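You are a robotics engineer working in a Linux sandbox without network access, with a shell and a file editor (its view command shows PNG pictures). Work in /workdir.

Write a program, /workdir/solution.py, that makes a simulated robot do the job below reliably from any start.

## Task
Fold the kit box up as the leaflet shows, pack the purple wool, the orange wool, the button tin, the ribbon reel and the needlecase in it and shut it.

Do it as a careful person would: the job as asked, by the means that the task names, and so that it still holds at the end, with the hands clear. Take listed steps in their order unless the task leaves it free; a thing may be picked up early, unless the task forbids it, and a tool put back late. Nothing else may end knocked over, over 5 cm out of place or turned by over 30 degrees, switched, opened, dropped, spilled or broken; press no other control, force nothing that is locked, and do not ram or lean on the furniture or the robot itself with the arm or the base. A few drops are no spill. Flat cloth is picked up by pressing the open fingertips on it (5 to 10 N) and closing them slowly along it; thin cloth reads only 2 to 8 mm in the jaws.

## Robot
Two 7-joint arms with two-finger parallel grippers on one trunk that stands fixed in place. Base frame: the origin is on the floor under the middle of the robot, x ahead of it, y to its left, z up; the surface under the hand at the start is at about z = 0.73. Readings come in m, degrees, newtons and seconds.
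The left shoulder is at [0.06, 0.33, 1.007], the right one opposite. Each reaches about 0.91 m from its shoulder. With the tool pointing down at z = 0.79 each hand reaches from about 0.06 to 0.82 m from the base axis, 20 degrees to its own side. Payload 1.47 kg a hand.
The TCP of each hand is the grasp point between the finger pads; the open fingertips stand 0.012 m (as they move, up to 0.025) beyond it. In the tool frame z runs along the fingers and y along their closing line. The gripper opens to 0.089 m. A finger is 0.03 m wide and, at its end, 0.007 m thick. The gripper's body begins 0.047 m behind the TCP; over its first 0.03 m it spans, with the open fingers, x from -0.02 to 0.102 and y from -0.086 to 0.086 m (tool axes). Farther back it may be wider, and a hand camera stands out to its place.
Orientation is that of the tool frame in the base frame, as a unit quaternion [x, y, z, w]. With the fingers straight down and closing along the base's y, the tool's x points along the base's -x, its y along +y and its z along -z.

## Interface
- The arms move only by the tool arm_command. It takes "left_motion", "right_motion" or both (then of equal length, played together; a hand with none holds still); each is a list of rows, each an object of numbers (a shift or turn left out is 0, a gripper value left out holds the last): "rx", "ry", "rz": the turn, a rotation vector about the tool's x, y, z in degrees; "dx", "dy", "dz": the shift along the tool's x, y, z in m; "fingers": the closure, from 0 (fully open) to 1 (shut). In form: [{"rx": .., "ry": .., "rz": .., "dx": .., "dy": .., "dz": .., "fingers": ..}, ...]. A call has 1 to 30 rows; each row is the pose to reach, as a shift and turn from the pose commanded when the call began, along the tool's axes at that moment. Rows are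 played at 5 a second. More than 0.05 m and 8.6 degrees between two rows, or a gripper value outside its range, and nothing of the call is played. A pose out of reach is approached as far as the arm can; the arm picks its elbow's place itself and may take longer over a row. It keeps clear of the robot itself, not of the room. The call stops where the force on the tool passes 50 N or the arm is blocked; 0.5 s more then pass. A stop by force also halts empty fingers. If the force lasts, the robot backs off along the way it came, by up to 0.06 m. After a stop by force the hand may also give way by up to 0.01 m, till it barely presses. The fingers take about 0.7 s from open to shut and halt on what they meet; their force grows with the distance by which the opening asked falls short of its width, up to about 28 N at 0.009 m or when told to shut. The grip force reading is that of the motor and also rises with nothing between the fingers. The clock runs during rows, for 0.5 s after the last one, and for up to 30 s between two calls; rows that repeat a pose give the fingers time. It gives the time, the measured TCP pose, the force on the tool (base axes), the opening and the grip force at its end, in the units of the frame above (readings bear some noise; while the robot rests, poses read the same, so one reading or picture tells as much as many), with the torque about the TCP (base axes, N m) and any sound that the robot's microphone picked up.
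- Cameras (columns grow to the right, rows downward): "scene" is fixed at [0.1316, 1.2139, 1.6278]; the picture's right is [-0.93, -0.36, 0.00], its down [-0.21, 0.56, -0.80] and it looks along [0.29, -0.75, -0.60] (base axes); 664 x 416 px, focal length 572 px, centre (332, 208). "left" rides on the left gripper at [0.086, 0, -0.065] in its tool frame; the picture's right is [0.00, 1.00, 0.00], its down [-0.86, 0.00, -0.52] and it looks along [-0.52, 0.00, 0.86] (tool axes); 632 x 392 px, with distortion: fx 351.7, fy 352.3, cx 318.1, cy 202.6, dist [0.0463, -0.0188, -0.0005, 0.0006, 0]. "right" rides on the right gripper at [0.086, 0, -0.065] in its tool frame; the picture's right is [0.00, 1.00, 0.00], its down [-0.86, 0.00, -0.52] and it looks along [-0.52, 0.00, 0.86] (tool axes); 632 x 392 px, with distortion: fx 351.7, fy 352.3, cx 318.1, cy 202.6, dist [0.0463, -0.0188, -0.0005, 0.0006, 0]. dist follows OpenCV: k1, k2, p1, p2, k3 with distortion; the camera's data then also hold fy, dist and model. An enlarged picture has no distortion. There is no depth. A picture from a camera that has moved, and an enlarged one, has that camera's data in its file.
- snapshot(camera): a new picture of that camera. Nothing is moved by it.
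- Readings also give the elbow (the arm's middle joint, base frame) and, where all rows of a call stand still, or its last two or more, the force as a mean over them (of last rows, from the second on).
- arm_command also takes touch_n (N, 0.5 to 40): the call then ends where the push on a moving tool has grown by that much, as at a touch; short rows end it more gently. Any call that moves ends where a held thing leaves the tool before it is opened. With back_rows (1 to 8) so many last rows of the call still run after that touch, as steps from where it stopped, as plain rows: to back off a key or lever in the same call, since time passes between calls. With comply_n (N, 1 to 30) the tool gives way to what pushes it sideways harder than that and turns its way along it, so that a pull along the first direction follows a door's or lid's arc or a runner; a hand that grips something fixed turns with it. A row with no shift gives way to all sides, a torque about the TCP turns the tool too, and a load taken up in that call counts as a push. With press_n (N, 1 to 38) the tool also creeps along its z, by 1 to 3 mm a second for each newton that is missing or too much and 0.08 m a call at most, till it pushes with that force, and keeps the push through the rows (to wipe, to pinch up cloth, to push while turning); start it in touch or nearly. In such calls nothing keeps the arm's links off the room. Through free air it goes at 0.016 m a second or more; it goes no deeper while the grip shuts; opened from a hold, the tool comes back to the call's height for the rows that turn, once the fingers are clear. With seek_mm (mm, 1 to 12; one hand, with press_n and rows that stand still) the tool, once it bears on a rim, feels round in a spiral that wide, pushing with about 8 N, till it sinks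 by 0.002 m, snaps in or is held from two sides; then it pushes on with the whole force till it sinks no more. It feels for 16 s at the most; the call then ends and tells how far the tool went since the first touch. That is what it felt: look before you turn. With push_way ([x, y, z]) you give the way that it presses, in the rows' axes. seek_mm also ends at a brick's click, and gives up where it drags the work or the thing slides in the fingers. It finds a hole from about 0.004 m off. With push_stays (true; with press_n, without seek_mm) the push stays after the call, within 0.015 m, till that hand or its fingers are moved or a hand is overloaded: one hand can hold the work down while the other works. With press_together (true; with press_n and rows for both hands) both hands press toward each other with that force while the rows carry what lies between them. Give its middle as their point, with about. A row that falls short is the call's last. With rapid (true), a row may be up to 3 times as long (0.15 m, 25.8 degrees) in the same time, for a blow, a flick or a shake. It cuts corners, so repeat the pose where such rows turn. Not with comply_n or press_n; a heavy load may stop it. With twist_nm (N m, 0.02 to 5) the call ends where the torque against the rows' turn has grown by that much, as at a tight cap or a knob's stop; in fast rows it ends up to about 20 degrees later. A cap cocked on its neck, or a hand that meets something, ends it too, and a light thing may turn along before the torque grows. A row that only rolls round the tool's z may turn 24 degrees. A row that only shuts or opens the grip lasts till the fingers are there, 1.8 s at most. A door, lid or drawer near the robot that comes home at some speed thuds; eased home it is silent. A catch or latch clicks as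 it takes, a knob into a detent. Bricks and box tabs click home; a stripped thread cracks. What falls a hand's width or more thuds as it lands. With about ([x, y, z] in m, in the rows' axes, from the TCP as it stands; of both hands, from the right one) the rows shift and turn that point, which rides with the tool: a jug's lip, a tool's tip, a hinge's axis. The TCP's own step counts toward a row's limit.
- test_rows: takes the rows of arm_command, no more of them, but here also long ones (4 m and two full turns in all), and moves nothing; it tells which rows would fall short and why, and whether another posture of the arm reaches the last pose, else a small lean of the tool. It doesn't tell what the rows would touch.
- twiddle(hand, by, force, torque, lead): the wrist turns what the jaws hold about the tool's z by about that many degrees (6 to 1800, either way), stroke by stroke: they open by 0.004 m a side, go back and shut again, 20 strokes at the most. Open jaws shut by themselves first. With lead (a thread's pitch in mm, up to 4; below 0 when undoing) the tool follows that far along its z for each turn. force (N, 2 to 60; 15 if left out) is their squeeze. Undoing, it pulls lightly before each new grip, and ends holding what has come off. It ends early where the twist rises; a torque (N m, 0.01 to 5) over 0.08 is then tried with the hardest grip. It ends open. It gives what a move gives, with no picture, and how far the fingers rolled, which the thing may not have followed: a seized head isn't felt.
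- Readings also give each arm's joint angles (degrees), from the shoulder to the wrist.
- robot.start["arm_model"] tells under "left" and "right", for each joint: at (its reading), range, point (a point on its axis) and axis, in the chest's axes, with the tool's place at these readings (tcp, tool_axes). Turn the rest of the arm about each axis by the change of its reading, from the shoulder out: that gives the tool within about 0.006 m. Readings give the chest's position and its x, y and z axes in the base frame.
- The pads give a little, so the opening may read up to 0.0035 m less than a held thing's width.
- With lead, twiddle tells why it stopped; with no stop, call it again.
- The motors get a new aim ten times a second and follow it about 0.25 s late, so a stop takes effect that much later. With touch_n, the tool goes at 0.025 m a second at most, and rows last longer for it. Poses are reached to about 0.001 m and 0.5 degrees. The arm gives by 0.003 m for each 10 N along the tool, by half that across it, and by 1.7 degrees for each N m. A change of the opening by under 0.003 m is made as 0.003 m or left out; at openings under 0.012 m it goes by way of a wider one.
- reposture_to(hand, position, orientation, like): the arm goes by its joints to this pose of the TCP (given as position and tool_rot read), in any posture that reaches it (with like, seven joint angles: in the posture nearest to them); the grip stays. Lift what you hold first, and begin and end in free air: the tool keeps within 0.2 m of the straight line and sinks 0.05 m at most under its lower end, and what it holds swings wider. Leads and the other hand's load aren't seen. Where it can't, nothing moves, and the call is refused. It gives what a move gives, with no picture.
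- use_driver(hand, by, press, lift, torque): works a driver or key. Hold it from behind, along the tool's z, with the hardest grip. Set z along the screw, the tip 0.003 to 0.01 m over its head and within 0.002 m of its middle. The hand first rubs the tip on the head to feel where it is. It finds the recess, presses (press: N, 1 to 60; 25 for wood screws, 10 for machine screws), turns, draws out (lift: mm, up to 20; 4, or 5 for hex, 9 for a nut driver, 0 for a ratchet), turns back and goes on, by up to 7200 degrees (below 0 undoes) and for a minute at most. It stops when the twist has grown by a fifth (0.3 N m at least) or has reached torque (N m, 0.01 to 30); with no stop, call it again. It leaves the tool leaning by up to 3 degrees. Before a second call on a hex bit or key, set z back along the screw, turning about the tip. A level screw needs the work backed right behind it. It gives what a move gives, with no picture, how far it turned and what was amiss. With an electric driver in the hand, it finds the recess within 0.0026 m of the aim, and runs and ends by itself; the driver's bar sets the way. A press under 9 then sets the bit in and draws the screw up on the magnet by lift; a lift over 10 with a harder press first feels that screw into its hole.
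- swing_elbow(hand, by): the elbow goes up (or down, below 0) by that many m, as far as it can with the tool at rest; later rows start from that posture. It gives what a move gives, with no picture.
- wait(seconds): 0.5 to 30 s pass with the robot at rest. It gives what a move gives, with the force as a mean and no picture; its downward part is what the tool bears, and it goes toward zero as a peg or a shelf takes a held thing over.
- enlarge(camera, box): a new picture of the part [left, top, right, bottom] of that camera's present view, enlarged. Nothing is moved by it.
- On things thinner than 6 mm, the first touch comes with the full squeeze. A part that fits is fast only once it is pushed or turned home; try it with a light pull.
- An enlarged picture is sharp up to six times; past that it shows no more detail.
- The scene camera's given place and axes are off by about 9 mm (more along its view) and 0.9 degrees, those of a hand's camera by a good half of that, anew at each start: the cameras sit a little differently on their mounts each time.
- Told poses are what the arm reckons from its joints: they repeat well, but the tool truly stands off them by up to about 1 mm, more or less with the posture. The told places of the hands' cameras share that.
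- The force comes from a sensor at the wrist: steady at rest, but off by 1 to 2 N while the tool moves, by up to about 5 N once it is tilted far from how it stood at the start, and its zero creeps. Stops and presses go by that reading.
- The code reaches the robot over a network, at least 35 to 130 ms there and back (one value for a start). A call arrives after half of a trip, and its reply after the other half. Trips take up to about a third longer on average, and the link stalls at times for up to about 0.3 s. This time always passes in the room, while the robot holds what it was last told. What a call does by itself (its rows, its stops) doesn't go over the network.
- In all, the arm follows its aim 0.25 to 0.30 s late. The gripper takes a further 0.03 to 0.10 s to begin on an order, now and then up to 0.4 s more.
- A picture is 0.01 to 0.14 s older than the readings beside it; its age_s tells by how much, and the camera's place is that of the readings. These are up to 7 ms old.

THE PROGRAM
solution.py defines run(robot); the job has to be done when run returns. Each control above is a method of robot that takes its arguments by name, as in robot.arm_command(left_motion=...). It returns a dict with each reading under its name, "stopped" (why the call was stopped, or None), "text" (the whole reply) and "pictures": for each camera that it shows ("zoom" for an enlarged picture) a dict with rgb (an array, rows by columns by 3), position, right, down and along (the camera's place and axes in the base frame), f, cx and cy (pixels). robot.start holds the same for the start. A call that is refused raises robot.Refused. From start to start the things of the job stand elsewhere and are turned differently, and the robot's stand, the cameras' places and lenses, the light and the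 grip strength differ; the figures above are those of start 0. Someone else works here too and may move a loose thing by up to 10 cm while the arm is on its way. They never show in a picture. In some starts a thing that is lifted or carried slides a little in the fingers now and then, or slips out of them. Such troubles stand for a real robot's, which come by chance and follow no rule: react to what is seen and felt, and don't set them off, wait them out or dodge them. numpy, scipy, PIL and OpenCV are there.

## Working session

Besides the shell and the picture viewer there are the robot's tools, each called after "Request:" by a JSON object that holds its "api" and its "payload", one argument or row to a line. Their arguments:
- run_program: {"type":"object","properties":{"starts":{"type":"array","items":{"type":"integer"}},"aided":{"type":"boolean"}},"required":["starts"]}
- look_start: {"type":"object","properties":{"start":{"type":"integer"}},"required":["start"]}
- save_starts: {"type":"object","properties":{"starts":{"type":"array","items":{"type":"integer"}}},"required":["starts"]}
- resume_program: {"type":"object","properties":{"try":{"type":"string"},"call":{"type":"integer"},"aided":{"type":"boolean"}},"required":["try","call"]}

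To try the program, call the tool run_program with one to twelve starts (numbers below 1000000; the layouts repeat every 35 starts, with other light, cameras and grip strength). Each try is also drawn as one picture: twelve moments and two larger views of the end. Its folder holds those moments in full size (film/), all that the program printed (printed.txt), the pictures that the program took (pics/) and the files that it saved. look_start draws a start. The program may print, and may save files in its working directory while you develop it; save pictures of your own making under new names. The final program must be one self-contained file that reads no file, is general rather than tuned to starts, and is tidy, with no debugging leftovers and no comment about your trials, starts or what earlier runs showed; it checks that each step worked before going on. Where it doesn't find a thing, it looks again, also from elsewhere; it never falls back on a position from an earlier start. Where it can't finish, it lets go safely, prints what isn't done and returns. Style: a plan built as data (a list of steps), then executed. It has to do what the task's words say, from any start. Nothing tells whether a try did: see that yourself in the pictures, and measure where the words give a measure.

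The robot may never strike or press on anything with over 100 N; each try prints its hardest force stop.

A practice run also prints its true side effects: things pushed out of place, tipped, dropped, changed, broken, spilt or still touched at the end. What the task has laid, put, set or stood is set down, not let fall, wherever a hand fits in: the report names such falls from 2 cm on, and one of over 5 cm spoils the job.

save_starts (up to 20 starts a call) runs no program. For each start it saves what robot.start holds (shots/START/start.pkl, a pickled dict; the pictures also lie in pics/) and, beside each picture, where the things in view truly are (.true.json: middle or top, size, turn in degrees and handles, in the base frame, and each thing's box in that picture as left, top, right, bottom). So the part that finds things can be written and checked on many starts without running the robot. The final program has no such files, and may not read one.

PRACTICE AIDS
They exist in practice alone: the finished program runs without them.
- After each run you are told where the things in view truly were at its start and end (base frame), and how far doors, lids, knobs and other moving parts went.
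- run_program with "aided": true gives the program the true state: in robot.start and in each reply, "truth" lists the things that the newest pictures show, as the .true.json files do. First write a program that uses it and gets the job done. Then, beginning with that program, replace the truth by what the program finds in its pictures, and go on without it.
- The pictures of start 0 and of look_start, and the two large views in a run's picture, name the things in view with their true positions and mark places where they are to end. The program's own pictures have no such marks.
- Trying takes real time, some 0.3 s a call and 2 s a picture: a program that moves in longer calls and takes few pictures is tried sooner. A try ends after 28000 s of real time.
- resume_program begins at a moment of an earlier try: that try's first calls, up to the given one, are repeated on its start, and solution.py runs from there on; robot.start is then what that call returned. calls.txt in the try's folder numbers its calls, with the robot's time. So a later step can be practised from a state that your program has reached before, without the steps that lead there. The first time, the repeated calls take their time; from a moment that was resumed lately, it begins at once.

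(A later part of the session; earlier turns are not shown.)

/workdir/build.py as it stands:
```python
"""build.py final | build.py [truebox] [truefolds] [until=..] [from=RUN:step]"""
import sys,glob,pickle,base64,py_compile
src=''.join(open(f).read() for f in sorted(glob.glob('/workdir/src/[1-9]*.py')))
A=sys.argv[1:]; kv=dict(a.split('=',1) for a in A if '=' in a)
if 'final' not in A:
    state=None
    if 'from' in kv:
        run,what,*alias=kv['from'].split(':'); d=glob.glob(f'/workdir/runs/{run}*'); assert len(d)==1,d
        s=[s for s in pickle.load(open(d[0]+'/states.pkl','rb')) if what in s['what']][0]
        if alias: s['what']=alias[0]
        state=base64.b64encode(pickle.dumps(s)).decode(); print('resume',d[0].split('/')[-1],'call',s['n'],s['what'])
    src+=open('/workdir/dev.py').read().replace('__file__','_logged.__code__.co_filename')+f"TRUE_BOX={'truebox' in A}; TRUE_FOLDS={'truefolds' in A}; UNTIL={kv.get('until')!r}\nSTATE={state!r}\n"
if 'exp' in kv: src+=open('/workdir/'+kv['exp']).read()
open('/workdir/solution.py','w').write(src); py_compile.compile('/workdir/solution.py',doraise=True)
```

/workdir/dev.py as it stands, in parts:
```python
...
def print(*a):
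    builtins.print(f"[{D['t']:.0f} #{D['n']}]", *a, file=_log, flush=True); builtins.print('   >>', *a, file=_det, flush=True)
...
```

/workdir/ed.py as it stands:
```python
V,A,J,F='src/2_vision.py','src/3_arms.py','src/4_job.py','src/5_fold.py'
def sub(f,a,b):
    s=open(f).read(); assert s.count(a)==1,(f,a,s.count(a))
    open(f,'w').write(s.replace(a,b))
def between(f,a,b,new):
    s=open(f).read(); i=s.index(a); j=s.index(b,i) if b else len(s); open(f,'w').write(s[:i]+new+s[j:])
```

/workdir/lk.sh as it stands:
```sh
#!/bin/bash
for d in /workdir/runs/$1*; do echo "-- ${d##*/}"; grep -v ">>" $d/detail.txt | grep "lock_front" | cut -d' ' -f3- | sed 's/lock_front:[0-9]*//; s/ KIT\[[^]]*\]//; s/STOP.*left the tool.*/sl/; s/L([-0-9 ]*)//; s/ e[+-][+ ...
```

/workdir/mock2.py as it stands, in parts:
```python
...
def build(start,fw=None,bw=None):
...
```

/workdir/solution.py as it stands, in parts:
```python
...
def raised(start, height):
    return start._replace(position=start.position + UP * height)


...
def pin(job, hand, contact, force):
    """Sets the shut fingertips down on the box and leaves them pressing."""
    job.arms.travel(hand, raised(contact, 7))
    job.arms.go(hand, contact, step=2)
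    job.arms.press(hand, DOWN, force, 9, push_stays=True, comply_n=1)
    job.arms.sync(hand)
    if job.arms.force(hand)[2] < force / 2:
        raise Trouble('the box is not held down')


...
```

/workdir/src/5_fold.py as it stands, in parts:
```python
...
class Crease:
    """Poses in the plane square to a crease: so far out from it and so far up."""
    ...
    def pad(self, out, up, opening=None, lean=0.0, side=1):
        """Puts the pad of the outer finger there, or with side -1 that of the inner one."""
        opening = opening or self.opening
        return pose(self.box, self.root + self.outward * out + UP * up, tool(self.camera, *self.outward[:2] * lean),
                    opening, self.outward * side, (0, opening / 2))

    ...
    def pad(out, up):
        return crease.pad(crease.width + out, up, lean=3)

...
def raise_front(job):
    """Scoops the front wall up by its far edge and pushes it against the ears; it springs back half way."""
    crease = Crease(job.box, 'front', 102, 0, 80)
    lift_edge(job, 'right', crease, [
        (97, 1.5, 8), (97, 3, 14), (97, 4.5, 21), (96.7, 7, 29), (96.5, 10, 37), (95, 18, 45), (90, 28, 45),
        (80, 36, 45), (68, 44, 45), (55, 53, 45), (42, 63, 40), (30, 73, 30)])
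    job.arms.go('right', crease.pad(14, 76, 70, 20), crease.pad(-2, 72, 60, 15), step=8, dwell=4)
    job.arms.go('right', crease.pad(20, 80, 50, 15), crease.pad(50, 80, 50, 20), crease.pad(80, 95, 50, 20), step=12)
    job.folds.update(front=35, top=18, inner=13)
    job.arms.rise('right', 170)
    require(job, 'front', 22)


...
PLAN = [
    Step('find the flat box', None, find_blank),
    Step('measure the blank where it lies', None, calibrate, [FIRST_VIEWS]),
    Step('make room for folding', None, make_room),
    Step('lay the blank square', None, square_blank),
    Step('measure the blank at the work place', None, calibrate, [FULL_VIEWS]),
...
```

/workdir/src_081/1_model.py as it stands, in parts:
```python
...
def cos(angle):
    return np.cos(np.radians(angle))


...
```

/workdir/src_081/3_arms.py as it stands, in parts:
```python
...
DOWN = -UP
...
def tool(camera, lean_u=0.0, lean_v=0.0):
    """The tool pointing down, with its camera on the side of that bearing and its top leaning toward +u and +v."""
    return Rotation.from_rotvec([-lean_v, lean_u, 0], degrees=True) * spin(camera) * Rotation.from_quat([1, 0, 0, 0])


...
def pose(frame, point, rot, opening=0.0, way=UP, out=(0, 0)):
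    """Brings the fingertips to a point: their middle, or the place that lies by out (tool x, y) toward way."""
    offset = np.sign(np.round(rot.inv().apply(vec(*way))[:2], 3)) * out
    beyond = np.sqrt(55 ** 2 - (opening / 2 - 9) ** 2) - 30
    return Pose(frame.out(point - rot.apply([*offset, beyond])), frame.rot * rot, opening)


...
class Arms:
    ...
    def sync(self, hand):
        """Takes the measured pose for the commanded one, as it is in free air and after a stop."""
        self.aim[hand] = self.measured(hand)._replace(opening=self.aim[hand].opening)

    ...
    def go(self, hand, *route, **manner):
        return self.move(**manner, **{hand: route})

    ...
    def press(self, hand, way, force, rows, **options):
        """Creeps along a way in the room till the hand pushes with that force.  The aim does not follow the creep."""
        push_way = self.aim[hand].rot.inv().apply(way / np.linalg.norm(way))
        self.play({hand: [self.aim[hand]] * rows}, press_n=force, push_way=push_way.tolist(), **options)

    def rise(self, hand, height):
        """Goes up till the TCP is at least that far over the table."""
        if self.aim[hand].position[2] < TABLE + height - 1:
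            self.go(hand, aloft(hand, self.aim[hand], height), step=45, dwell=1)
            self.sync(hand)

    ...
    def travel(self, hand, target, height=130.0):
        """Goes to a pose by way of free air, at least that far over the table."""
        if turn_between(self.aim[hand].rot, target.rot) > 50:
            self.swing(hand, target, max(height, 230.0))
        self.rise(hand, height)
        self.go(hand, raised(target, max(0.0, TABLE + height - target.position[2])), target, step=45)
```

```bash
cd /workdir; cat > e.py <<'EOF'
from ed import *
sub(F, """    job.arms.go('right', crease.pad(14, 76, 70, 20), crease.pad(-2, 72, 60, 15), step=8, dwell=4)
    job.arms.go('right', crease.pad(20, 80, 50, 15), crease.pad(50, 80, 50, 20), crease.pad(80, 95, 50, 20), step=12)
    job.folds.update(front=35, top=18, inner=13)
""", """    job.arms.go('right', crease.pad(16, 84, 50, 15), crease.pad(0, 90, 35, 12), step=8, dwell=4)
    job.arms.go('right', crease.pad(20, 92, 30, 12), crease.pad(60, 105, 30, 20), step=12)
    job.folds.update(front=36, top=16, inner=12)
""")
EOF
python3 e.py; cat dev.py | sed -n 75,110p; cat > x.py <<'EOF'

OFF=-1.0
VAR=0
def lock_front(job):
    arms, crease = job.arms, Crease(job.box, 'front', 102, 0, 45)
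    def tip(out, up, lean=45, opening=None):
        return crease.pad(out, up, opening, lean, -1)
    def astride(v, height, opening):
        return pose(job.box, (0, v + OFF, height), tool(0), opening)
    arms.travel('right', tip(85, 56), 170)
    arms.go('right', tip(42, 58), tip(15, 66), tip(-4, 66), step=12)
    for out, up in ((-9, 61), (-11, 56), (-12.5, 51)):
        arms.go('right', tip(out, up, 42), step=2, dwell=1)
    for out, up, lean in ((-17, 47, 32), (-23, 42, 24), (-25, 36, 16), (-22, 26.5, 8), (-16, 18, 3)):
        arms.go('right', tip(out, up, lean, (1.5 - out) / cos(lean)), step=4, turn=4, dwell=1)
    arms.go('right', astride(-64, 20, 30), astride(-63.5, 3, 31), step=4, dwell=2)
    W = [((-65, 3, 22), (-67, 4, 0), (-70, 7, 0), (-73, 10, 0), (-72.5, 5, 12)),
         ((-65, 3, 22), (-67, 4, 0), (-70, 7, 0), (-72, 10, 0), (-71, 10, 12), (-71, 5, 12)),
         ((-65, 3, 22), (-67, 4, 0), (-70, 7, 0), (-72, 10, 0), (-71.5, 10, 15), (-71.5, 5, 15)),
         ((-65, 3, 22), (-67, 4, 0), (-70, 7, 0), (-72, 10, 0), (-71, 5, 12)),
        ][VAR]
    for place in W:
        arms.go('right', astride(*place), step=3, dwell=3)
    arms.go('right', astride(-72.5, 12, 30), astride(-73, 65, 30), astride(-73, 62, 0), dwell=2)
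    arms.go('right', astride(-73, 56, 0), step=3)
    arms.press('right', DOWN, 22, 12)
    arms.sync('right')
    arms.rise('right', 130)
    raise SystemExit
PLAN[:] = [s._replace(action=lock_front) if 'roll' in s.what else s for s in PLAN]
EOF
python3 build.py "until=back ear" "from=080_start32:roll" exp=x.py
```

```text
    return F
_recognise = recognise
def recognise(job, shot):
    folds = job.folds
    ok = _recognise(job, shot); G = _tf('kit box')
    print('  box %.0f %.0f %.1f' % (*job.box.origin[:2], job.box.yaw), ok, *D['fits'][-2:])
    if TRUE_BOX and G and not (ok and job.box.near(G, 4, 2)):
        print('  ** box replaced by the truth'); job.box = G; job.folds = {**folds, **{k: v for k, v in _tfolds().items() if k in folds}}; return True
    return ok
_HOLDS = [None, BASE_BY_RIGHT, BASE_BY_LEFT, FRONT_WALL, LID, TRAY]
_carry = carry_out
def carry_out(job, step):
    fr = lambda F: F and (*F.origin[:2], F.yaw); D['step'] = step.what
    D['states'].append(dict(what=step.what, n=D['n'], box=fr(job.box), folds=dict(job.folds), things={k: fr(v) for k, v in job.things.items()},
        hold=[i for i, h in enumerate(_HOLDS) if h is job.hold][0], mounts={h: m.copy() for h, m in job.arms.mounts.items()},
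        aim={h: (p.position, p.rot.as_quat(), p.opening) for h, p in job.arms.aim.items()}, truth=dict(D['truth']),
        extra={k: v for k, v in vars(job).items() if k not in ('arms', 'box', 'folds', 'things', 'hold', 'carried') and not isinstance(v, (Frame, Grasp))}))
    pickle.dump(D['states'], open('states.pkl', 'wb'))
    if UNTIL and UNTIL in step.what: raise SystemExit
    print('==', step.what, '(cpu %.0f)' % time.process_time())
    return _carry(job, step)
_Job = Job
def Job(robot):
    job = D['job'] = _Job(robot); _note(robot.start)
    if STATE:
        s = pickle.loads(base64.b64decode(STATE)); D['n'] = s['n']; D['truth'] = {**s['truth'], **D['truth']}
        job.box = s['box'] and Frame(*s['box']); job.folds = s['folds']; job.things = {k: Frame(*v) for k, v in s['things'].items()}; job.hold = _HOLDS[s['hold']]
        vars(job).update(s['extra'])
        for h in HANDS:
            job.arms.mounts[h][:] = s['mounts'][h]; p, q, w = s['aim'][h]; job.arms.aim[h] = Pose(p, Rotation.from_quat(q), w)
        del PLAN[:[x.what for x in PLAN].index(s['what'])]
    return job
_run = run
def run(robot):
    try: _run(robot)
    except SystemExit: pass
resume 080_start32 call 153 roll the front wall over and lock it
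```

Request:
{"api": "resume_program", "payload": {
  "try": "080_start32",
  "call": 153,
  "aided": true
}}

```text
start 32: the program ran to its end; ended at 335 s after 21 calls; force stops 0; side effects: kit box is still touched; picture: runs/082_start32/film.png
truly, at the start (base frame, m): kit box middle [0.505, 0.195, 0.731], turned 65.0 degrees; purple wool middle [0.507, -0.111, 0.739], turned 56.0 degrees; kit box inside top [0.503, 0.196, 0.733], turned 65.0 degrees; orange wool middle [0.688, -0.152, 0.739], turned -70.0 degrees; button tin middle [0.805, -0.117, 0.739], turned 71.0 degrees; ribbon reel middle [0.737, 0.036, 0.738], turned 70.0 degrees; needlecase middle [0.49, -0.205, 0.738], turned -34.0 degrees; kit box back wall middle [0.413, 0.238, 0.731], turned to -0.0 degrees (shut 90.0, open 0.0); kit box left back ear middle [0.363, 0.127, 0.731], turned to 0.0 degrees (shut 90.0, open 0.0); kit box lid middle [0.326, 0.278, 0.731], turned to -0.0 degrees (shut 90.0, open 0.0); kit box left side middle [0.454, 0.085, 0.731], turned to 0.0 degrees (shut 90.0, open 0.0); kit box left lid wing middle [0.277, 0.178, 0.731], turned to 0.0 degrees (shut 90.0, open 0.0); kit box right back ear middle [0.464, 0.347, 0.731], turned to 0.0 degrees (shut 90.0, open 0.0); kit box right side middle [0.556, 0.305, 0.731], turned to 0.0 degrees (shut 90.0, open 0.0); kit box right lid wing middle [0.369, 0.379, 0.731], turned to 0.0 degrees (shut 90.0, open 0.0); kit box front wall middle [0.597, 0.153, 0.731], turned to -0.0 degrees (shut 90.0, open 0.0)
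truly, at the end (base frame, m): kit box middle [0.469, 0.161, 0.731], turned -2.0 degrees; purple wool middle [0.507, -0.111, 0.739], turned 56.0 degrees; kit box inside top [0.469, 0.163, 0.733], turned -2.0 degrees; orange wool middle [0.688, -0.152, 0.739], turned -70.0 degrees; button tin middle [0.805, -0.117, 0.739], turned 71.0 degrees; ribbon reel middle [0.681, -0.059, 0.738], turned 66.0 degrees; needlecase middle [0.49, -0.205, 0.738], turned -34.0 degrees; kit box back wall middle [0.472, 0.262, 0.732], turned to 0.3 degrees (shut 90.0, open 0.0); kit box wall top middle [0.467, 0.087, 0.781], turned to 88.5 degrees (shut 90.0, open 0.0); kit box inner wall middle [0.467, 0.091, 0.757], turned to 90.7 degrees (shut 90.0, open 0.0); kit box front wall middle [0.467, 0.084, 0.756], turned to 89.4 degrees (shut 90.0, open 0.0); kit box right side middle [0.566, 0.158, 0.756], turned to 90.0 degrees (shut 90.0, open 0.0); kit box left front ear middle [0.4, 0.09, 0.756], turned to 89.6 degrees (shut 90.0, open 0.0); kit box left side middle [0.373, 0.164, 0.756], turned to 90.2 degrees (shut 90.0, open 0.0); kit box right front ear middle [0.534, 0.086, 0.756], turned to 89.6 degrees (shut 90.0, open 0.0); kit box right back ear middle [0.587, 0.251, 0.756], turned to -41.8 degrees (shut 90.0, open 0.0)
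truly, parts that move: kit box back wall turns from 90 (shut) to 0 (open) degrees: -0 at the start, -0 to 1.4 on the way, 0.3 at the end; kit box left back ear turns from 90 (shut) to 0 (open) degrees: 0 at the start, -76.7 to 0.1 on the way, -39.5 at the end; kit box lid turns from 90 (shut) to 0 (open) degrees: -0 at the start, -0.2 to -0 on the way, -0.2 at the end; kit box left side turns from 90 (shut) to 0 (open) degrees: 0 at the start, 0 to 160.5 on the way, 90.2 at the end; kit box left lid wing turns from 90 (shut) to 0 (open) degrees: 0 at the start, 0 to 0 on the way, 0 at the end; kit box right back ear turns from 90 (shut) to 0 (open) degrees: 0 at the start, -78.9 to 0 on the way, -41.8 at the end; kit box right side turns from 90 (shut) to 0 (open) degrees: 0 at the start, 0 to 161.2 on the way, 90 at the end; kit box right lid wing turns from 90 (shut) to 0 (open) degrees: 0 at the start, 0 to 0 on the way, 0 at the end
```

```bash
cd /workdir; cat > xs.sh <<'EOF'
#!/bin/bash
# xs.sh OFF VAR
sed -i "s/^OFF=.*/OFF=$1/; s/^VAR=.*/VAR=$2/" x.py; python3 build.py "until=back ear" "from=${3:-080_start32}:roll" exp=x.py >/dev/null
EOF
cat > xl.sh <<'EOF'
#!/bin/bash
d=$(ls -d /workdir/runs/* | tail -1); grep -h "^OFF=\|^VAR=" $d/solution.py | tr '\n' ' '; /workdir/lk.sh ${d##*/} | tail -1 | tr '|' '\n' | tail -${1:-12} | tr '\n' '|'; echo
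EOF
chmod +x xs.sh xl.sh; ./xl.sh; ./xs.sh -2.2 0
```

```text
OFF=-1.0 VAR=0  R(-1 -1 10) w19.6 i58| R(-1 2 2) w31.3 i56 f89| R(-1 2 -0) w26.4 i63 t96| R(-0 3 -0) w21.6 i82 t83| R(-1 1 -4) w9.2 i109 t71| R(1 4 -8) w9.5| w12.1 i102 t77| w0.0| w0.0|P R(-7 -4 19) w0.0 t88 i91 f91 heard: click, click|rise:511< w0.0||
```

Request:
{"api": "resume_program", "payload": {
  "try": "080_start32",
  "call": 153,
  "aided": true
}}

```text
start 32: the program ran to its end; ended at 335 s after 21 calls; force stops 0; side effects: kit box is still touched; picture: runs/083_start32/film.png
truly, at the start (base frame, m): kit box middle [0.505, 0.195, 0.731], turned 65.0 degrees; purple wool middle [0.507, -0.111, 0.739], turned 56.0 degrees; kit box inside top [0.503, 0.196, 0.733], turned 65.0 degrees; orange wool middle [0.688, -0.152, 0.739], turned -70.0 degrees; button tin middle [0.805, -0.117, 0.739], turned 71.0 degrees; ribbon reel middle [0.737, 0.036, 0.738], turned 70.0 degrees; needlecase middle [0.49, -0.205, 0.738], turned -34.0 degrees; kit box back wall middle [0.413, 0.238, 0.731], turned to -0.0 degrees (shut 90.0, open 0.0); kit box left back ear middle [0.363, 0.127, 0.731], turned to 0.0 degrees (shut 90.0, open 0.0); kit box lid middle [0.326, 0.278, 0.731], turned to -0.0 degrees (shut 90.0, open 0.0); kit box left side middle [0.454, 0.085, 0.731], turned to 0.0 degrees (shut 90.0, open 0.0); kit box left lid wing middle [0.277, 0.178, 0.731], turned to 0.0 degrees (shut 90.0, open 0.0); kit box right back ear middle [0.464, 0.347, 0.731], turned to 0.0 degrees (shut 90.0, open 0.0); kit box right side middle [0.556, 0.305, 0.731], turned to 0.0 degrees (shut 90.0, open 0.0); kit box right lid wing middle [0.369, 0.379, 0.731], turned to 0.0 degrees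 (shut 90.0, open 0.0); kit box front wall middle [0.597, 0.153, 0.731], turned to -0.0 degrees (shut 90.0, open 0.0)
truly, at the end (base frame, m): kit box middle [0.469, 0.161, 0.731], turned -2.0 degrees; kit box inside top [0.469, 0.163, 0.733], turned -2.0 degrees; button tin middle [0.805, -0.117, 0.739], turned 71.0 degrees; ribbon reel middle [0.681, -0.059, 0.738], turned 66.0 degrees; kit box back wall middle [0.472, 0.262, 0.732], turned to 0.4 degrees (shut 90.0, open 0.0); kit box wall top middle [0.467, 0.087, 0.781], turned to 87.6 degrees (shut 90.0, open 0.0); kit box inner wall middle [0.467, 0.091, 0.757], turned to 91.5 degrees (shut 90.0, open 0.0); kit box front wall middle [0.467, 0.084, 0.756], turned to 89.4 degrees (shut 90.0, open 0.0); kit box right side middle [0.566, 0.158, 0.756], turned to 90.0 degrees (shut 90.0, open 0.0); kit box left side middle [0.373, 0.164, 0.756], turned to 90.2 degrees (shut 90.0, open 0.0); kit box left front ear middle [0.4, 0.09, 0.756], turned to 89.6 degrees (shut 90.0, open 0.0); kit box right front ear middle [0.534, 0.086, 0.756], turned to 89.6 degrees (shut 90.0, open 0.0); kit box right back ear middle [0.587, 0.251, 0.756], turned to -41.8 degrees (shut 90.0, open 0.0); kit box left back ear middle [0.358, 0.259, 0.756], turned to -39.5 degrees (shut 90.0, open 0.0); kit box lid middle [0.475, 0.358, 0.732], turned to -0.4 degrees (shut 90.0, open 0.0); kit box right lid wing middle [0.586, 0.358, 0.732], turned to 0.0 degrees (shut 90.0, open 0.0)
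truly, parts that move: kit box back wall turns from 90 (shut) to 0 (open) degrees: -0 at the start, -0 to 1.4 on the way, 0.4 at the end; kit box left back ear turns from 90 (shut) to 0 (open) degrees: 0 at the start, -39.5 to 0 on the way, -39.5 at the end; kit box lid turns from 90 (shut) to 0 (open) degrees: -0 at the start, -0.4 to -0 on the way, -0.4 at the end; kit box left side turns from 90 (shut) to 0 (open) degrees: 0 at the start, 0 to 90.2 on the way, 90.2 at the end; kit box left lid wing turns from 90 (shut) to 0 (open) degrees: 0 at the start, 0 to 0 on the way, 0 at the end; kit box right back ear turns from 90 (shut) to 0 (open) degrees: 0 at the start, -41.9 to 0 on the way, -41.8 at the end; kit box right side turns from 90 (shut) to 0 (open) degrees: 0 at the start, 0 to 90 on the way, 90 at the end; kit box right lid wing turns from 90 (shut) to 0 (open) degrees: 0 at the start, 0 to 0 on the way, 0 at the end
```

```bash
cd /workdir; ./xl.sh
```

```text
OFF=-2.2 VAR=0  R(-0 -0 8) w20.4 i58| R(-1 3 2) w31.3 i57 f89| R(0 4 0) w26.4 i63 t96| R(-1 2 0) w19.2 i90 t78| R(-1 -2 -5) w9.2 i109 t71| R(1 3 -8) w9.5| w12.8 i102 t77| w0.0| w0.0|P R(-8 -5 19) w0.0 t88 i92 f91 heard: click, click|rise:511< w0.0||
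```

```bash
cd /workdir; sed -i "s/^OFF=.*/OFF=0/" x.py; python3 build.py "until=back ear" "from=080_start27:roll" exp=x.py; grep -v ">>" runs/080_start27/detail.txt | grep "lock_front" | sed -n 10,20p | cut -c1-170
```

```text
resume 080_start27 call 202 roll the front wall over and lock it
#213 394.2 lock_front:1093 L(-0 -0 30) R(2 2 10) w19.5 inn=58
#214 396.6 lock_front:1094 L(-0 -0 30) R(-0 3 2) w30.7 fro=89 e--=90 e+-=90
#215 398.0 lock_front:1096 L(-1 -0 30) R(0 3 1) w26.4 inn=63
#216 399.9 lock_front:1096 L(-0 -0 29) R(-3 -3 3) w9.2 inn=110 top=70
#217 401.5 lock_front:1096 L(-1 -0 30) R(1 -1 -5) w9.2
#218 403.1 lock_front:1096 L(-1 -0 32) R(2 3 -8) w9.6 KIT[481 167 3 y-3 t1]
#219 404.8 lock_front:1096 L(-1 -0 30) R(-0 1 1) w12.5 KIT[481 167 1 y-3 t0]
#220 406.6 lock_front:1097 L(-1 -0 30) w0.0
#221 407.6 lock_front:1098 L(-1 -0 30) w0.0
#222 410.6 press:510<lock_front:1099 L(0 -0 29) R(-8 -5 19) w0.0 fro=90
#223 411.8 rise:515<lock_front:1101 L(-1 -0 30) w0.0 inn=108
```

Request:
{"api": "resume_program", "payload": {
  "try": "080_start27",
  "call": 202,
  "aided": true
}}

```text
start 27: the program ran to its end; ended at 412 s after 23 calls; force stops 0; side effects: kit box is still touched; picture: runs/084_start27/film.png
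truly, at the start (base frame, m): kit box middle [0.579, 0.219, 0.731], turned 31.0 degrees; purple wool middle [0.545, -0.046, 0.739], turned -3.0 degrees; kit box inside top [0.578, 0.22, 0.733], turned 31.0 degrees; orange wool middle [0.622, -0.204, 0.739], turned -143.0 degrees; button tin middle [0.397, 0.021, 0.739], turned -130.0 degrees; ribbon reel middle [0.702, -0.047, 0.738], turned -148.0 degrees; needlecase middle [0.606, -0.11, 0.738], turned -23.0 degrees; kit box left back ear middle [0.423, 0.243, 0.731], turned to 0.0 degrees (shut 90.0, open 0.0); kit box left side middle [0.475, 0.156, 0.731], turned to 0.0 degrees (shut 90.0, open 0.0); kit box left lid wing middle [0.381, 0.334, 0.731], turned to 0.0 degrees (shut 90.0, open 0.0); kit box back wall middle [0.527, 0.305, 0.731], turned to -0.0 degrees (shut 90.0, open 0.0); kit box lid middle [0.477, 0.388, 0.731], turned to 0.0 degrees (shut 90.0, open 0.0); kit box left front ear middle [0.528, 0.068, 0.731], turned to -0.0 degrees (shut 90.0, open 0.0); kit box front wall middle [0.631, 0.132, 0.731], turned to -0.0 degrees (shut 90.0, open 0.0); kit box lid flap middle [0.43, 0.466, 0.731], turned to 0.0 degrees (shut 90.0, open 0.0); kit box wall top middle [0.645, 0.108, 0.731], turned to -0.0 degrees (shut 90.0, open 0.0)
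truly, at the end (base frame, m): kit box middle [0.484, 0.167, 0.731], turned -3.0 degrees; purple wool middle [0.497, -0.099, 0.739], turned -5.0 degrees; kit box inside top [0.484, 0.169, 0.733], turned -3.0 degrees; orange wool middle [0.622, -0.204, 0.739], turned -143.0 degrees; button tin middle [0.393, -0.087, 0.739], turned -141.0 degrees; ribbon reel middle [0.702, -0.047, 0.738], turned -148.0 degrees; needlecase middle [0.606, -0.11, 0.738], turned -23.0 degrees; kit box back wall middle [0.489, 0.269, 0.732], turned to 0.3 degrees (shut 90.0, open 0.0); kit box wall top middle [0.481, 0.094, 0.781], turned to 86.9 degrees (shut 90.0, open 0.0); kit box inner wall middle [0.481, 0.098, 0.757], turned to 92.3 degrees (shut 90.0, open 0.0); kit box front wall middle [0.481, 0.091, 0.756], turned to 89.4 degrees (shut 90.0, open 0.0); kit box right side middle [0.58, 0.163, 0.756], turned to 90.1 degrees (shut 90.0, open 0.0); kit box left front ear middle [0.414, 0.097, 0.756], turned to 89.6 degrees (shut 90.0, open 0.0); kit box left side middle [0.388, 0.172, 0.756], turned to 90.1 degrees (shut 90.0, open 0.0); kit box right front ear middle [0.548, 0.091, 0.756], turned to 89.6 degrees (shut 90.0, open 0.0); kit box right back ear middle [0.603, 0.256, 0.756], turned to -41.7 degrees (shut 90.0, open 0.0)
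truly, parts that move: kit box left back ear turns from 90 (shut) to 0 (open) degrees: 0 at the start, -76.6 to 0.1 on the way, -39.1 at the end; kit box left side turns from 90 (shut) to 0 (open) degrees: 0 at the start, 0 to 160.4 on the way, 90.1 at the end; kit box left lid wing turns from 90 (shut) to 0 (open) degrees: 0 at the start, 0 to 0 on the way, 0 at the end; kit box back wall turns from 90 (shut) to 0 (open) degrees: -0 at the start, -0 to 1.2 on the way, 0.3 at the end; kit box lid turns from 90 (shut) to 0 (open) degrees: 0 at the start, -0.2 to 0 on the way, -0.2 at the end; kit box left front ear turns from 90 (shut) to 0 (open) degrees: -0 at the start, -76.6 to 153.9 on the way, 89.6 at the end; kit box front wall turns from 90 (shut) to 0 (open) degrees: -0 at the start, -0 to 90.6 on the way, 89.4 at the end; kit box lid flap turns from 90 (shut) to 0 (open) degrees: 0 at the start, 0 to 0 on the way, 0 at the end
```

```bash
cd /workdir; ./xl.sh; for d in 080_start32 080_start33 080_start21 079_start33 079_start29 079_start31 083_start32; do echo $d; grep -v ">>" runs/$d/detail.txt | grep "lock_front" | grep -B4 -m1 "w0.0" | cut -d' ' -f4- | cut -c1-100 | head -4; done
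```

```text
OFF=0 VAR=0  R(-1 1 11) w20.1 i58| R(-0 2 2) w30.7| R(-0 3 2) w26.4 i63 f89| R(-2 -1 4) w13.9 i104 t71| R(0 -1 -3) w9.2 i109| R(2 4 -8) w9.2| w11.9 i100 t79| w0.0| w0.0|P R(-7 -4 19) w0.0 t87 i92 f91 heard: click, click|rise:511< w0.0||
080_start32
L(0 1 30) R(-1 1 0) w22.4 inn=79 top=85
L(0 1 30) R(-0 -2 -3) w9.2 inn=108 top=72
L(-1 1 32) R(2 1 -7) w9.2 KIT[469 161 3 y-2 t1]
L(0 0 29) w12.1 inn=102 top=77 KIT[469 161 1 y-2 t0]
080_start33
L(0 2 29) R(-0 -3 3) w22.8 inn=77 top=87
L(0 2 29) R(1 -4 -0) w9.6 inn=109 top=72
L(-0 2 30) R(4 -1 -5) w9.3
L(-0 2 30) R(0 -2 1) w13.2 inn=101 top=78
080_start21
L(-1 1 30) R(1 -0 -1) w23.8 inn=75 fro=89 top=88
L(-1 1 31) R(2 -0 -5) w14.0 inn=104 top=70
L(-1 1 31) R(3 -0 -7) w9.4 inn=109 KIT[477 167 3 y-3 t1]
L(-1 1 29) w12.1 inn=101 top=78 KIT[477 167 1 y-3 t0]
079_start33
L(1 4 29) R(-3 -4 4) w15.3 inn=101 top=72
L(0 4 29) R(-1 -5 -2) w9.3 inn=109
L(-0 4 31) R(2 -0 -7) w9.3 KIT[482 169 3 y-4 t1]
L(0 4 29) R(-2 -3 1) w13.2 top=70 KIT[482 169 1 y-4 t0]
079_start29
L(1 5 28) R(-3 -6 6) w9.2 inn=109 fro=90 top=71
L(0 5 29) R(-0 -4 1) w9.2
L(-0 5 30) R(2 2 -6) w9.2
L(-0 4 29) w12.0 inn=103 top=76
079_start31
L(0 5 29) R(-2 -8 4) w9.6 inn=109 top=71
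L(0 5 30) R(0 -6 -1) w9.1
L(-1 5 31) R(3 0 -6) w9.1
L(-0 4 30) R(-1 -2 1) w12.7 inn=103 top=76
083_start32
L(0 1 30) R(-1 2 0) w19.2 inn=90 top=78
L(0 1 31) R(-1 -2 -5) w9.2 inn=109 top=71
L(-1 0 32) R(1 3 -8) w9.5 KIT[469 161 3 y-2 t1]
L(0 0 30) w12.8 inn=102 top=77 KIT[469 161 1 y-2 t0]
```

```bash
cd /workdir; python3 - <<'EOF'
s=open('x.py').read()
a=s.index("    W = ["); b=s.index("    arms.go('right', astride(-72.5, 12, 30)")
s=s[:a]+"""    for place in ((-65, 3, 22), (-67, 4, 0), (-70, 7, 0), (-73, 10, 0)):
        arms.go('right', astride(*place), step=3, dwell=3)
    for place in [((-72.5, 5, 0), (-72.5, 5, 12), (-72.5, 5, 0), (-73, 8, 0), (-72.5, 8, 12), (-72.5, 5, 12)),
                  ((-72.5, 10, 12), (-72.5, 5, 12)),
                  ((-72.5, 8.5, 0), (-72.5, 8.5, 12), (-72.5, 5, 12))][VAR]:
        arms.go('right', astride(*place), step=3, dwell=3)
"""+s[b:]
open('x.py','w').write(s)
EOF
./xs.sh 0 0 080_start27
```

```text
(no output)
```

Request:
{"api": "resume_program", "payload": {
  "try": "080_start27",
  "call": 202,
  "aided": true
}}

```text
start 27: the program ran to its end; ended at 420 s after 27 calls; force stops 0; side effects: kit box is still touched; picture: runs/085_start27/film.png
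truly, at the start (base frame, m): kit box middle [0.579, 0.219, 0.731], turned 31.0 degrees; purple wool middle [0.545, -0.046, 0.739], turned -3.0 degrees; kit box inside top [0.578, 0.22, 0.733], turned 31.0 degrees; orange wool middle [0.622, -0.204, 0.739], turned -143.0 degrees; button tin middle [0.397, 0.021, 0.739], turned -130.0 degrees; ribbon reel middle [0.702, -0.047, 0.738], turned -148.0 degrees; needlecase middle [0.606, -0.11, 0.738], turned -23.0 degrees; kit box left back ear middle [0.423, 0.243, 0.731], turned to 0.0 degrees (shut 90.0, open 0.0); kit box left side middle [0.475, 0.156, 0.731], turned to 0.0 degrees (shut 90.0, open 0.0); kit box left lid wing middle [0.381, 0.334, 0.731], turned to 0.0 degrees (shut 90.0, open 0.0); kit box back wall middle [0.527, 0.305, 0.731], turned to -0.0 degrees (shut 90.0, open 0.0); kit box lid middle [0.477, 0.388, 0.731], turned to 0.0 degrees (shut 90.0, open 0.0); kit box left front ear middle [0.528, 0.068, 0.731], turned to -0.0 degrees (shut 90.0, open 0.0); kit box front wall middle [0.631, 0.132, 0.731], turned to -0.0 degrees (shut 90.0, open 0.0); kit box lid flap middle [0.43, 0.466, 0.731], turned to 0.0 degrees (shut 90.0, open 0.0); kit box wall top middle [0.645, 0.108, 0.731], turned to -0.0 degrees (shut 90.0, open 0.0)
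truly, at the end (base frame, m): kit box middle [0.484, 0.167, 0.731], turned -3.0 degrees; purple wool middle [0.497, -0.099, 0.739], turned -5.0 degrees; kit box inside top [0.484, 0.169, 0.733], turned -3.0 degrees; button tin middle [0.393, -0.087, 0.739], turned -141.0 degrees; kit box back wall middle [0.489, 0.268, 0.731], turned to 0.2 degrees (shut 90.0, open 0.0); kit box wall top middle [0.481, 0.094, 0.781], turned to 87.4 degrees (shut 90.0, open 0.0); kit box inner wall middle [0.481, 0.098, 0.757], turned to 91.8 degrees (shut 90.0, open 0.0); kit box front wall middle [0.481, 0.091, 0.756], turned to 89.4 degrees (shut 90.0, open 0.0); kit box right side middle [0.58, 0.163, 0.756], turned to 90.5 degrees (shut 90.0, open 0.0); kit box left side middle [0.388, 0.172, 0.756], turned to 90.5 degrees (shut 90.0, open 0.0); kit box left front ear middle [0.414, 0.097, 0.756], turned to 89.6 degrees (shut 90.0, open 0.0); kit box right front ear middle [0.548, 0.091, 0.756], turned to 89.6 degrees (shut 90.0, open 0.0); kit box right back ear middle [0.603, 0.256, 0.756], turned to -41.7 degrees (shut 90.0, open 0.0); kit box left back ear middle [0.375, 0.267, 0.756], turned to -39.0 degrees (shut 90.0, open 0.0); kit box lid middle [0.493, 0.364, 0.732], turned to -0.2 degrees (shut 90.0, open 0.0); kit box right lid wing middle [0.604, 0.362, 0.732], turned to 0.0 degrees (shut 90.0, open 0.0)
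truly, parts that move: kit box left back ear turns from 90 (shut) to 0 (open) degrees: 0 at the start, -39.1 to 0 on the way, -39 at the end; kit box left side turns from 90 (shut) to 0 (open) degrees: 0 at the start, 0 to 90.6 on the way, 90.5 at the end; kit box left lid wing turns from 90 (shut) to 0 (open) degrees: 0 at the start, 0 to 0 on the way, 0 at the end; kit box back wall turns from 90 (shut) to 0 (open) degrees: -0 at the start, -0 to 1.2 on the way, 0.2 at the end; kit box lid turns from 90 (shut) to 0 (open) degrees: 0 at the start, -0.2 to 0 on the way, -0.2 at the end; kit box left front ear turns from 90 (shut) to 0 (open) degrees: -0 at the start, -0 to 94.7 on the way, 89.6 at the end; kit box front wall turns from 90 (shut) to 0 (open) degrees: -0 at the start, -0 to 90.7 on the way, 89.4 at the end; kit box lid flap turns from 90 (shut) to 0 (open) degrees: 0 at the start, 0 to 0 on the way, 0 at the end
```

```bash
cd /workdir; ./xl.sh 15
```

```text
OFF=0 VAR=0  R(-2 2 1) w26.4 i63| R(-5 -5 5) w9.6 i109 f90 t71| R(-1 -1 -4) w9.2| R(2 3 -8) w9.2| R(-3 -0 -3) w9.2| R(0 1 1) w12.5 i102 t77| R(0 2 2) w9.6| R(2 4 -3) w9.2 t79| w12.5 i100| w12.5| w0.0| w0.0|P R(-8 -4 19) w0.0 t87 i92 heard: click, click|rise:511< w0.0||
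```

```bash
cd /workdir; for d in runs/079* runs/080*; do echo -n "${d##*/} "; grep -v ">>" $d/detail.txt | grep " pin:\|<pin:" | grep -v travel | head -4 | cut -d' ' -f3- | sed 's/ KIT\[[^]]*\]//; s/STOP.*/STOP/; s/press:[0-9]*<pin:[0-9]*/P/; s/pin:[0-9]*\(<take_hold:[0-9]*\)\?//; s/ w0.0//; s/ [a-z][-+a-z]*=[-0-9]*//g' | tr '\n' '|'; echo; done
```

```text
079_start10 |P R(-3 -1 27)||P L(-3 -1 26)|
079_start24 |P R(-3 -3 27)||P L(-4 -1 25)|
079_start26 |P R(-4 -4 12) STOP||P R(-3 -3 26)|
079_start29  R(0 -0 2)|P R(-3 -2 28)| L(0 1 1)|P L(-3 -0 26)|
079_start31 |P R(-3 -3 26)||P L(-4 -1 25)|
079_start32 |P R(-3 -2 27)| L(-1 -0 3)|P L(-2 -1 26)|
079_start33 |P R(-4 -2 27)| L(-1 0 3)|P L(-3 -0 26)|
079_start34  R(-0 1 0)|P R(-3 -1 27)| L(-0 0 1)|P L(-3 -1 26)|
080_start10 |P R(-3 -2 26)||P L(-3 -1 26)|
080_start21 |P R(-4 -2 26)||P L(-3 -0 26)|
080_start22  R(0 -1 1)|P R(-4 -4 13) STOP||P R(-3 -3 26)|
080_start25 |P R(-3 -2 27)||P L(-3 -1 26)|
080_start26 |P R(-3 -3 27)| L(0 1 1)|P L(-3 0 26)|
080_start27  R(-1 1 1)|P R(-4 -2 27)||P L(-3 -1 26)|
080_start32 |P R(-4 -2 27)||P L(-2 -1 25)|
080_start33 |P R(-4 -2 27)||P L(-3 -0 26)|
```

```bash
cd /workdir; cat > e.py <<'EOF'
from ed import *
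sub(J, "    job.arms.go(hand, contact, step=2)\n", "    job.arms.go(hand, raised(contact, -2), step=2, dwell=1)\n")
EOF
python3 e.py; python3 build.py final; diff runs/081_start136/solution.py solution.py; python3 -c "print([(n, n%35) for n in (136,247,358,469,580,691)])"; python3 -c "
base=[0,1,3,4,5,6,7,9,10,11,12,13]
print([b+35*(30+7*i) for i,b in enumerate(base)])"
```

```text
604c604
<     job.arms.go(hand, contact, step=2)
---
>     job.arms.go(hand, raised(contact, -2), step=2, dwell=1)
1066,1068c1066,1068
<     job.arms.go('right', crease.pad(14, 76, 70, 20), crease.pad(-2, 72, 60, 15), step=8, dwell=4)
<     job.arms.go('right', crease.pad(20, 80, 50, 15), crease.pad(50, 80, 50, 20), crease.pad(80, 95, 50, 20), step=12)
<     job.folds.update(front=35, top=18, inner=13)
---
>     job.arms.go('right', crease.pad(16, 84, 50, 15), crease.pad(0, 90, 35, 12), step=8, dwell=4)
>     job.arms.go('right', crease.pad(20, 92, 30, 12), crease.pad(60, 105, 30, 20), step=12)
>     job.folds.update(front=36, top=16, inner=12)
[(136, 31), (247, 2), (358, 8), (469, 14), (580, 20), (691, 26)]
[1050, 1296, 1543, 1789, 2035, 2281, 2527, 2774, 3020, 3266, 3512, 3758]
```

Request:
{"api": "run_program", "payload": {
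  "starts": [1050,1296,1543,1789,2035,2281,2527,2774,3020,3266]
}}

```text
start 1050: the program ran to its end; ended at 947 s after 542 calls; force stops 0; side effects: none; picture: runs/086_start1050/film.png
truly, at the start (base frame, m): kit box middle [0.49, 0.285, 0.731], turned -51.0 degrees; purple wool middle [0.818, -0.111, 0.739], turned 170.0 degrees; kit box inside top [0.492, 0.286, 0.733], turned -51.0 degrees; orange wool middle [0.544, 0.045, 0.739], turned -166.0 degrees; button tin middle [0.778, 0.006, 0.739], turned -100.0 degrees; ribbon reel middle [0.631, 0.019, 0.738], turned 132.0 degrees; needlecase middle [0.426, 0.045, 0.738], turned -86.0 degrees; kit box front wall middle [0.411, 0.222, 0.731], turned to -0.0 degrees (shut 90.0, open 0.0); kit box wall top middle [0.39, 0.204, 0.731], turned to -0.0 degrees (shut 90.0, open 0.0); kit box inner wall middle [0.368, 0.187, 0.731], turned to -0.0 degrees (shut 90.0, open 0.0); kit box left front ear middle [0.335, 0.315, 0.731], turned to -0.0 degrees (shut 90.0, open 0.0); kit box left side middle [0.414, 0.379, 0.731], turned to 0.0 degrees (shut 90.0, open 0.0); kit box right front ear middle [0.486, 0.127, 0.731], turned to -0.0 degrees (shut 90.0, open 0.0); kit box right side middle [0.566, 0.191, 0.731], turned to 0.0 degrees (shut 90.0, open 0.0); kit box back wall middle [0.569, 0.348, 0.731], turned to -0.0 degrees (shut 90.0, open 0.0); kit box left back ear middle [0.493, 0.442, 0.731], turned to 0.0 degrees (shut 90.0, open 0.0)
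truly, at the end (base frame, m): kit box middle [0.474, 0.17, 0.731], turned -5.0 degrees; kit box inside top [0.474, 0.172, 0.733], turned -5.0 degrees; orange wool middle [0.482, 0.141, 0.742], turned 85.0 degrees; ribbon reel middle [0.437, 0.212, 0.741], turned 5.0 degrees; kit box left back ear middle [0.411, 0.249, 0.756], turned to 89.5 degrees (shut 90.0, open 0.0); kit box back wall middle [0.481, 0.247, 0.756], turned to 87.4 degrees (shut 90.0, open 0.0); kit box left lid wing middle [0.382, 0.182, 0.761], turned to 89.2 degrees (shut 90.0, open 0.0); kit box lid middle [0.475, 0.177, 0.78], turned to 93.1 degrees (shut 90.0, open 0.0); kit box left side middle [0.378, 0.178, 0.756], turned to 89.3 degrees (shut 90.0, open 0.0); kit box right back ear middle [0.549, 0.237, 0.756], turned to 89.4 degrees (shut 90.0, open 0.0); kit box wall top middle [0.468, 0.097, 0.781], turned to 88.0 degrees (shut 90.0, open 0.0); kit box front wall middle [0.467, 0.093, 0.756], turned to 89.4 degrees (shut 90.0, open 0.0); kit box left front ear middle [0.4, 0.103, 0.756], turned to 89.6 degrees (shut 90.0, open 0.0); kit box inner wall middle [0.468, 0.1, 0.757], turned to 91.2 degrees (shut 90.0, open 0.0); kit box lid flap middle [0.468, 0.105, 0.759], turned to 86.6 degrees (shut 90.0, open 0.0); kit box right lid wing middle [0.566, 0.166, 0.761], turned to 89.1 degrees (shut 90.0, open 0.0)
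truly, parts that move: kit box front wall turns from 90 (shut) to 0 (open) degrees: -0 at the start, -0 to 91.1 on the way, 89.4 at the end; kit box wall top turns from 90 (shut) to 0 (open) degrees: -0 at the start, -0.1 to 97.7 on the way, 88 at the end; kit box inner wall turns from 90 (shut) to 0 (open) degrees: -0 at the start, -0 to 109.6 on the way, 91.2 at the end; kit box left front ear turns from 90 (shut) to 0 (open) degrees: -0 at the start, -77.6 to 148 on the way, 89.6 at the end; kit box left side turns from 90 (shut) to 0 (open) degrees: 0 at the start, 0 to 160.7 on the way, 89.3 at the end; kit box right front ear turns from 90 (shut) to 0 (open) degrees: -0 at the start, -78.8 to 156.4 on the way, 89.6 at the end; kit box right side turns from 90 (shut) to 0 (open) degrees: 0 at the start, -0.1 to 161.1 on the way, 90.1 at the end; kit box back wall turns from 90 (shut) to 0 (open) degrees: -0 at the start, -0.2 to 90.5 on the way, 87.4 at the end
pack the orange wool: the fingers met something beside the orange wool
pack the button tin: the button tin is not in the grip
The box is folded, packed and shut.

start 1296: the program ran to its end; ended at 898 s after 497 calls; force stops 0; side effects: none; picture: runs/086_start1296/film.png
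truly, at the start (base frame, m): kit box middle [0.582, 0.168, 0.731], turned -1.0 degrees; purple wool middle [0.721, -0.167, 0.739], turned -151.0 degrees; kit box inside top [0.582, 0.17, 0.733], turned -1.0 degrees; orange wool middle [0.59, -0.181, 0.739], turned 147.0 degrees; button tin middle [0.704, -0.083, 0.739], turned 28.0 degrees; ribbon reel middle [0.859, -0.07, 0.738], turned -125.0 degrees; needlecase middle [0.439, -0.026, 0.738], turned -103.0 degrees; kit box left side middle [0.461, 0.171, 0.731], turned to 0.0 degrees (shut 90.0, open 0.0); kit box left back ear middle [0.464, 0.272, 0.731], turned to 0.0 degrees (shut 90.0, open 0.0); kit box left front ear middle [0.458, 0.069, 0.731], turned to -0.0 degrees (shut 90.0, open 0.0); kit box back wall middle [0.584, 0.269, 0.731], turned to -0.0 degrees (shut 90.0, open 0.0); kit box left lid wing middle [0.476, 0.371, 0.731], turned to 0.0 degrees (shut 90.0, open 0.0); kit box front wall middle [0.579, 0.067, 0.731], turned to -0.0 degrees (shut 90.0, open 0.0); kit box inner wall middle [0.578, 0.011, 0.731], turned to -0.0 degrees (shut 90.0, open 0.0); kit box wall top middle [0.579, 0.039, 0.731], turned to -0.0 degrees (shut 90.0, open 0.0); kit box lid middle [0.587, 0.365, 0.731], turned to 0.0 degrees (shut 90.0, open 0.0)
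truly, at the end (base frame, m): kit box middle [0.479, 0.167, 0.731], turned -4.0 degrees; kit box inside top [0.479, 0.169, 0.733], turned -4.0 degrees; button tin middle [0.507, 0.205, 0.742], turned -85.0 degrees; ribbon reel middle [0.44, 0.208, 0.741], turned 123.0 degrees; kit box left back ear middle [0.415, 0.245, 0.756], turned to 89.4 degrees (shut 90.0, open 0.0); kit box back wall middle [0.484, 0.244, 0.756], turned to 87.4 degrees (shut 90.0, open 0.0); kit box left lid wing middle [0.387, 0.178, 0.761], turned to 89.5 degrees (shut 90.0, open 0.0); kit box lid middle [0.479, 0.174, 0.78], turned to 93.2 degrees (shut 90.0, open 0.0); kit box left side middle [0.383, 0.174, 0.756], turned to 90.1 degrees (shut 90.0, open 0.0); kit box right back ear middle [0.553, 0.235, 0.756], turned to 89.4 degrees (shut 90.0, open 0.0); kit box wall top middle [0.474, 0.094, 0.781], turned to 88.1 degrees (shut 90.0, open 0.0); kit box front wall middle [0.473, 0.09, 0.756], turned to 89.4 degrees (shut 90.0, open 0.0); kit box left front ear middle [0.407, 0.099, 0.756], turned to 89.6 degrees (shut 90.0, open 0.0); kit box inner wall middle [0.474, 0.097, 0.757], turned to 91.1 degrees (shut 90.0, open 0.0); kit box lid flap middle [0.474, 0.102, 0.759], turned to 86.5 degrees (shut 90.0, open 0.0); kit box right front ear middle [0.541, 0.089, 0.756], turned to 89.6 degrees (shut 90.0, open 0.0)
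truly, parts that move: kit box left side turns from 90 (shut) to 0 (open) degrees: 0 at the start, 0 to 160.6 on the way, 90.1 at the end; kit box left back ear turns from 90 (shut) to 0 (open) degrees: 0 at the start, -77.2 to 152.1 on the way, 89.4 at the end; kit box left front ear turns from 90 (shut) to 0 (open) degrees: -0 at the start, -77.2 to 150.3 on the way, 89.6 at the end; kit box back wall turns from 90 (shut) to 0 (open) degrees: -0 at the start, -0 to 90.5 on the way, 87.4 at the end; kit box left lid wing turns from 90 (shut) to 0 (open) degrees: 0 at the start, 0 to 172 on the way, 89.5 at the end; kit box front wall turns from 90 (shut) to 0 (open) degrees: -0 at the start, -0 to 90.7 on the way, 89.4 at the end; kit box inner wall turns from 90 (shut) to 0 (open) degrees: -0 at the start, -0 to 108.9 on the way, 91.1 at the end; kit box wall top turns from 90 (shut) to 0 (open) degrees: -0 at the start, -0.1 to 98.5 on the way, 88.1 at the end
fold the left wing: the crease stands at -6 degrees
pack the needlecase: the needlecase is not in the grip
The box is folded, packed and shut.

start 1543: the program ran to its end; ended at 831 s after 463 calls; force stops 0; side effects: none; picture: runs/086_start1543/film.png
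truly, at the start (base frame, m): kit box middle [0.485, 0.256, 0.731], turned 55.0 degrees; purple wool middle [0.551, -0.111, 0.739], turned -124.0 degrees; kit box inside top [0.484, 0.257, 0.733], turned 55.0 degrees; orange wool middle [0.579, 0.026, 0.739], turned -35.0 degrees; button tin middle [0.413, 0.03, 0.739], turned 120.0 degrees; ribbon reel middle [0.762, -0.016, 0.738], turned -66.0 degrees; needlecase middle [0.491, 0.008, 0.738], turned -92.0 degrees; kit box left back ear middle [0.333, 0.215, 0.731], turned to 0.0 degrees (shut 90.0, open 0.0); kit box back wall middle [0.402, 0.314, 0.731], turned to -0.0 degrees (shut 90.0, open 0.0); kit box left side middle [0.416, 0.157, 0.731], turned to 0.0 degrees (shut 90.0, open 0.0); kit box left front ear middle [0.5, 0.098, 0.731], turned to -0.0 degrees (shut 90.0, open 0.0); kit box left lid wing middle [0.258, 0.28, 0.731], turned to 0.0 degrees (shut 90.0, open 0.0); kit box lid middle [0.324, 0.369, 0.731], turned to 0.0 degrees (shut 90.0, open 0.0); kit box front wall middle [0.568, 0.198, 0.731], turned to -0.0 degrees (shut 90.0, open 0.0); kit box right back ear middle [0.472, 0.413, 0.731], turned to 0.0 degrees (shut 90.0, open 0.0); kit box right side middle [0.555, 0.355, 0.731], turned to 0.0 degrees (shut 90.0, open 0.0)
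truly, at the end (base frame, m): kit box middle [0.471, 0.166, 0.731], turned 0.0 degrees; purple wool middle [0.421, 0.139, 0.742], turned 89.0 degrees; kit box inside top [0.471, 0.168, 0.733], turned 0.0 degrees; orange wool middle [0.479, 0.138, 0.742], turned -90.0 degrees; kit box left back ear middle [0.402, 0.24, 0.756], turned to 89.4 degrees (shut 90.0, open 0.0); kit box back wall middle [0.471, 0.244, 0.756], turned to 87.4 degrees (shut 90.0, open 0.0); kit box lid middle [0.471, 0.173, 0.78], turned to 92.9 degrees (shut 90.0, open 0.0); kit box right back ear middle [0.54, 0.239, 0.756], turned to 89.4 degrees (shut 90.0, open 0.0); kit box left lid wing middle [0.379, 0.17, 0.761], turned to 89.2 degrees (shut 90.0, open 0.0); kit box left side middle [0.374, 0.166, 0.756], turned to 89.8 degrees (shut 90.0, open 0.0); kit box wall top middle [0.471, 0.092, 0.781], turned to 89.1 degrees (shut 90.0, open 0.0); kit box front wall middle [0.471, 0.089, 0.756], turned to 89.4 degrees (shut 90.0, open 0.0); kit box inner wall middle [0.471, 0.096, 0.757], turned to 90.1 degrees (shut 90.0, open 0.0); kit box lid flap middle [0.471, 0.101, 0.76], turned to 86.8 degrees (shut 90.0, open 0.0); kit box right lid wing middle [0.563, 0.17, 0.761], turned to 89.3 degrees (shut 90.0, open 0.0); kit box right side middle [0.567, 0.166, 0.756], turned to 90.1 degrees (shut 90.0, open 0.0)
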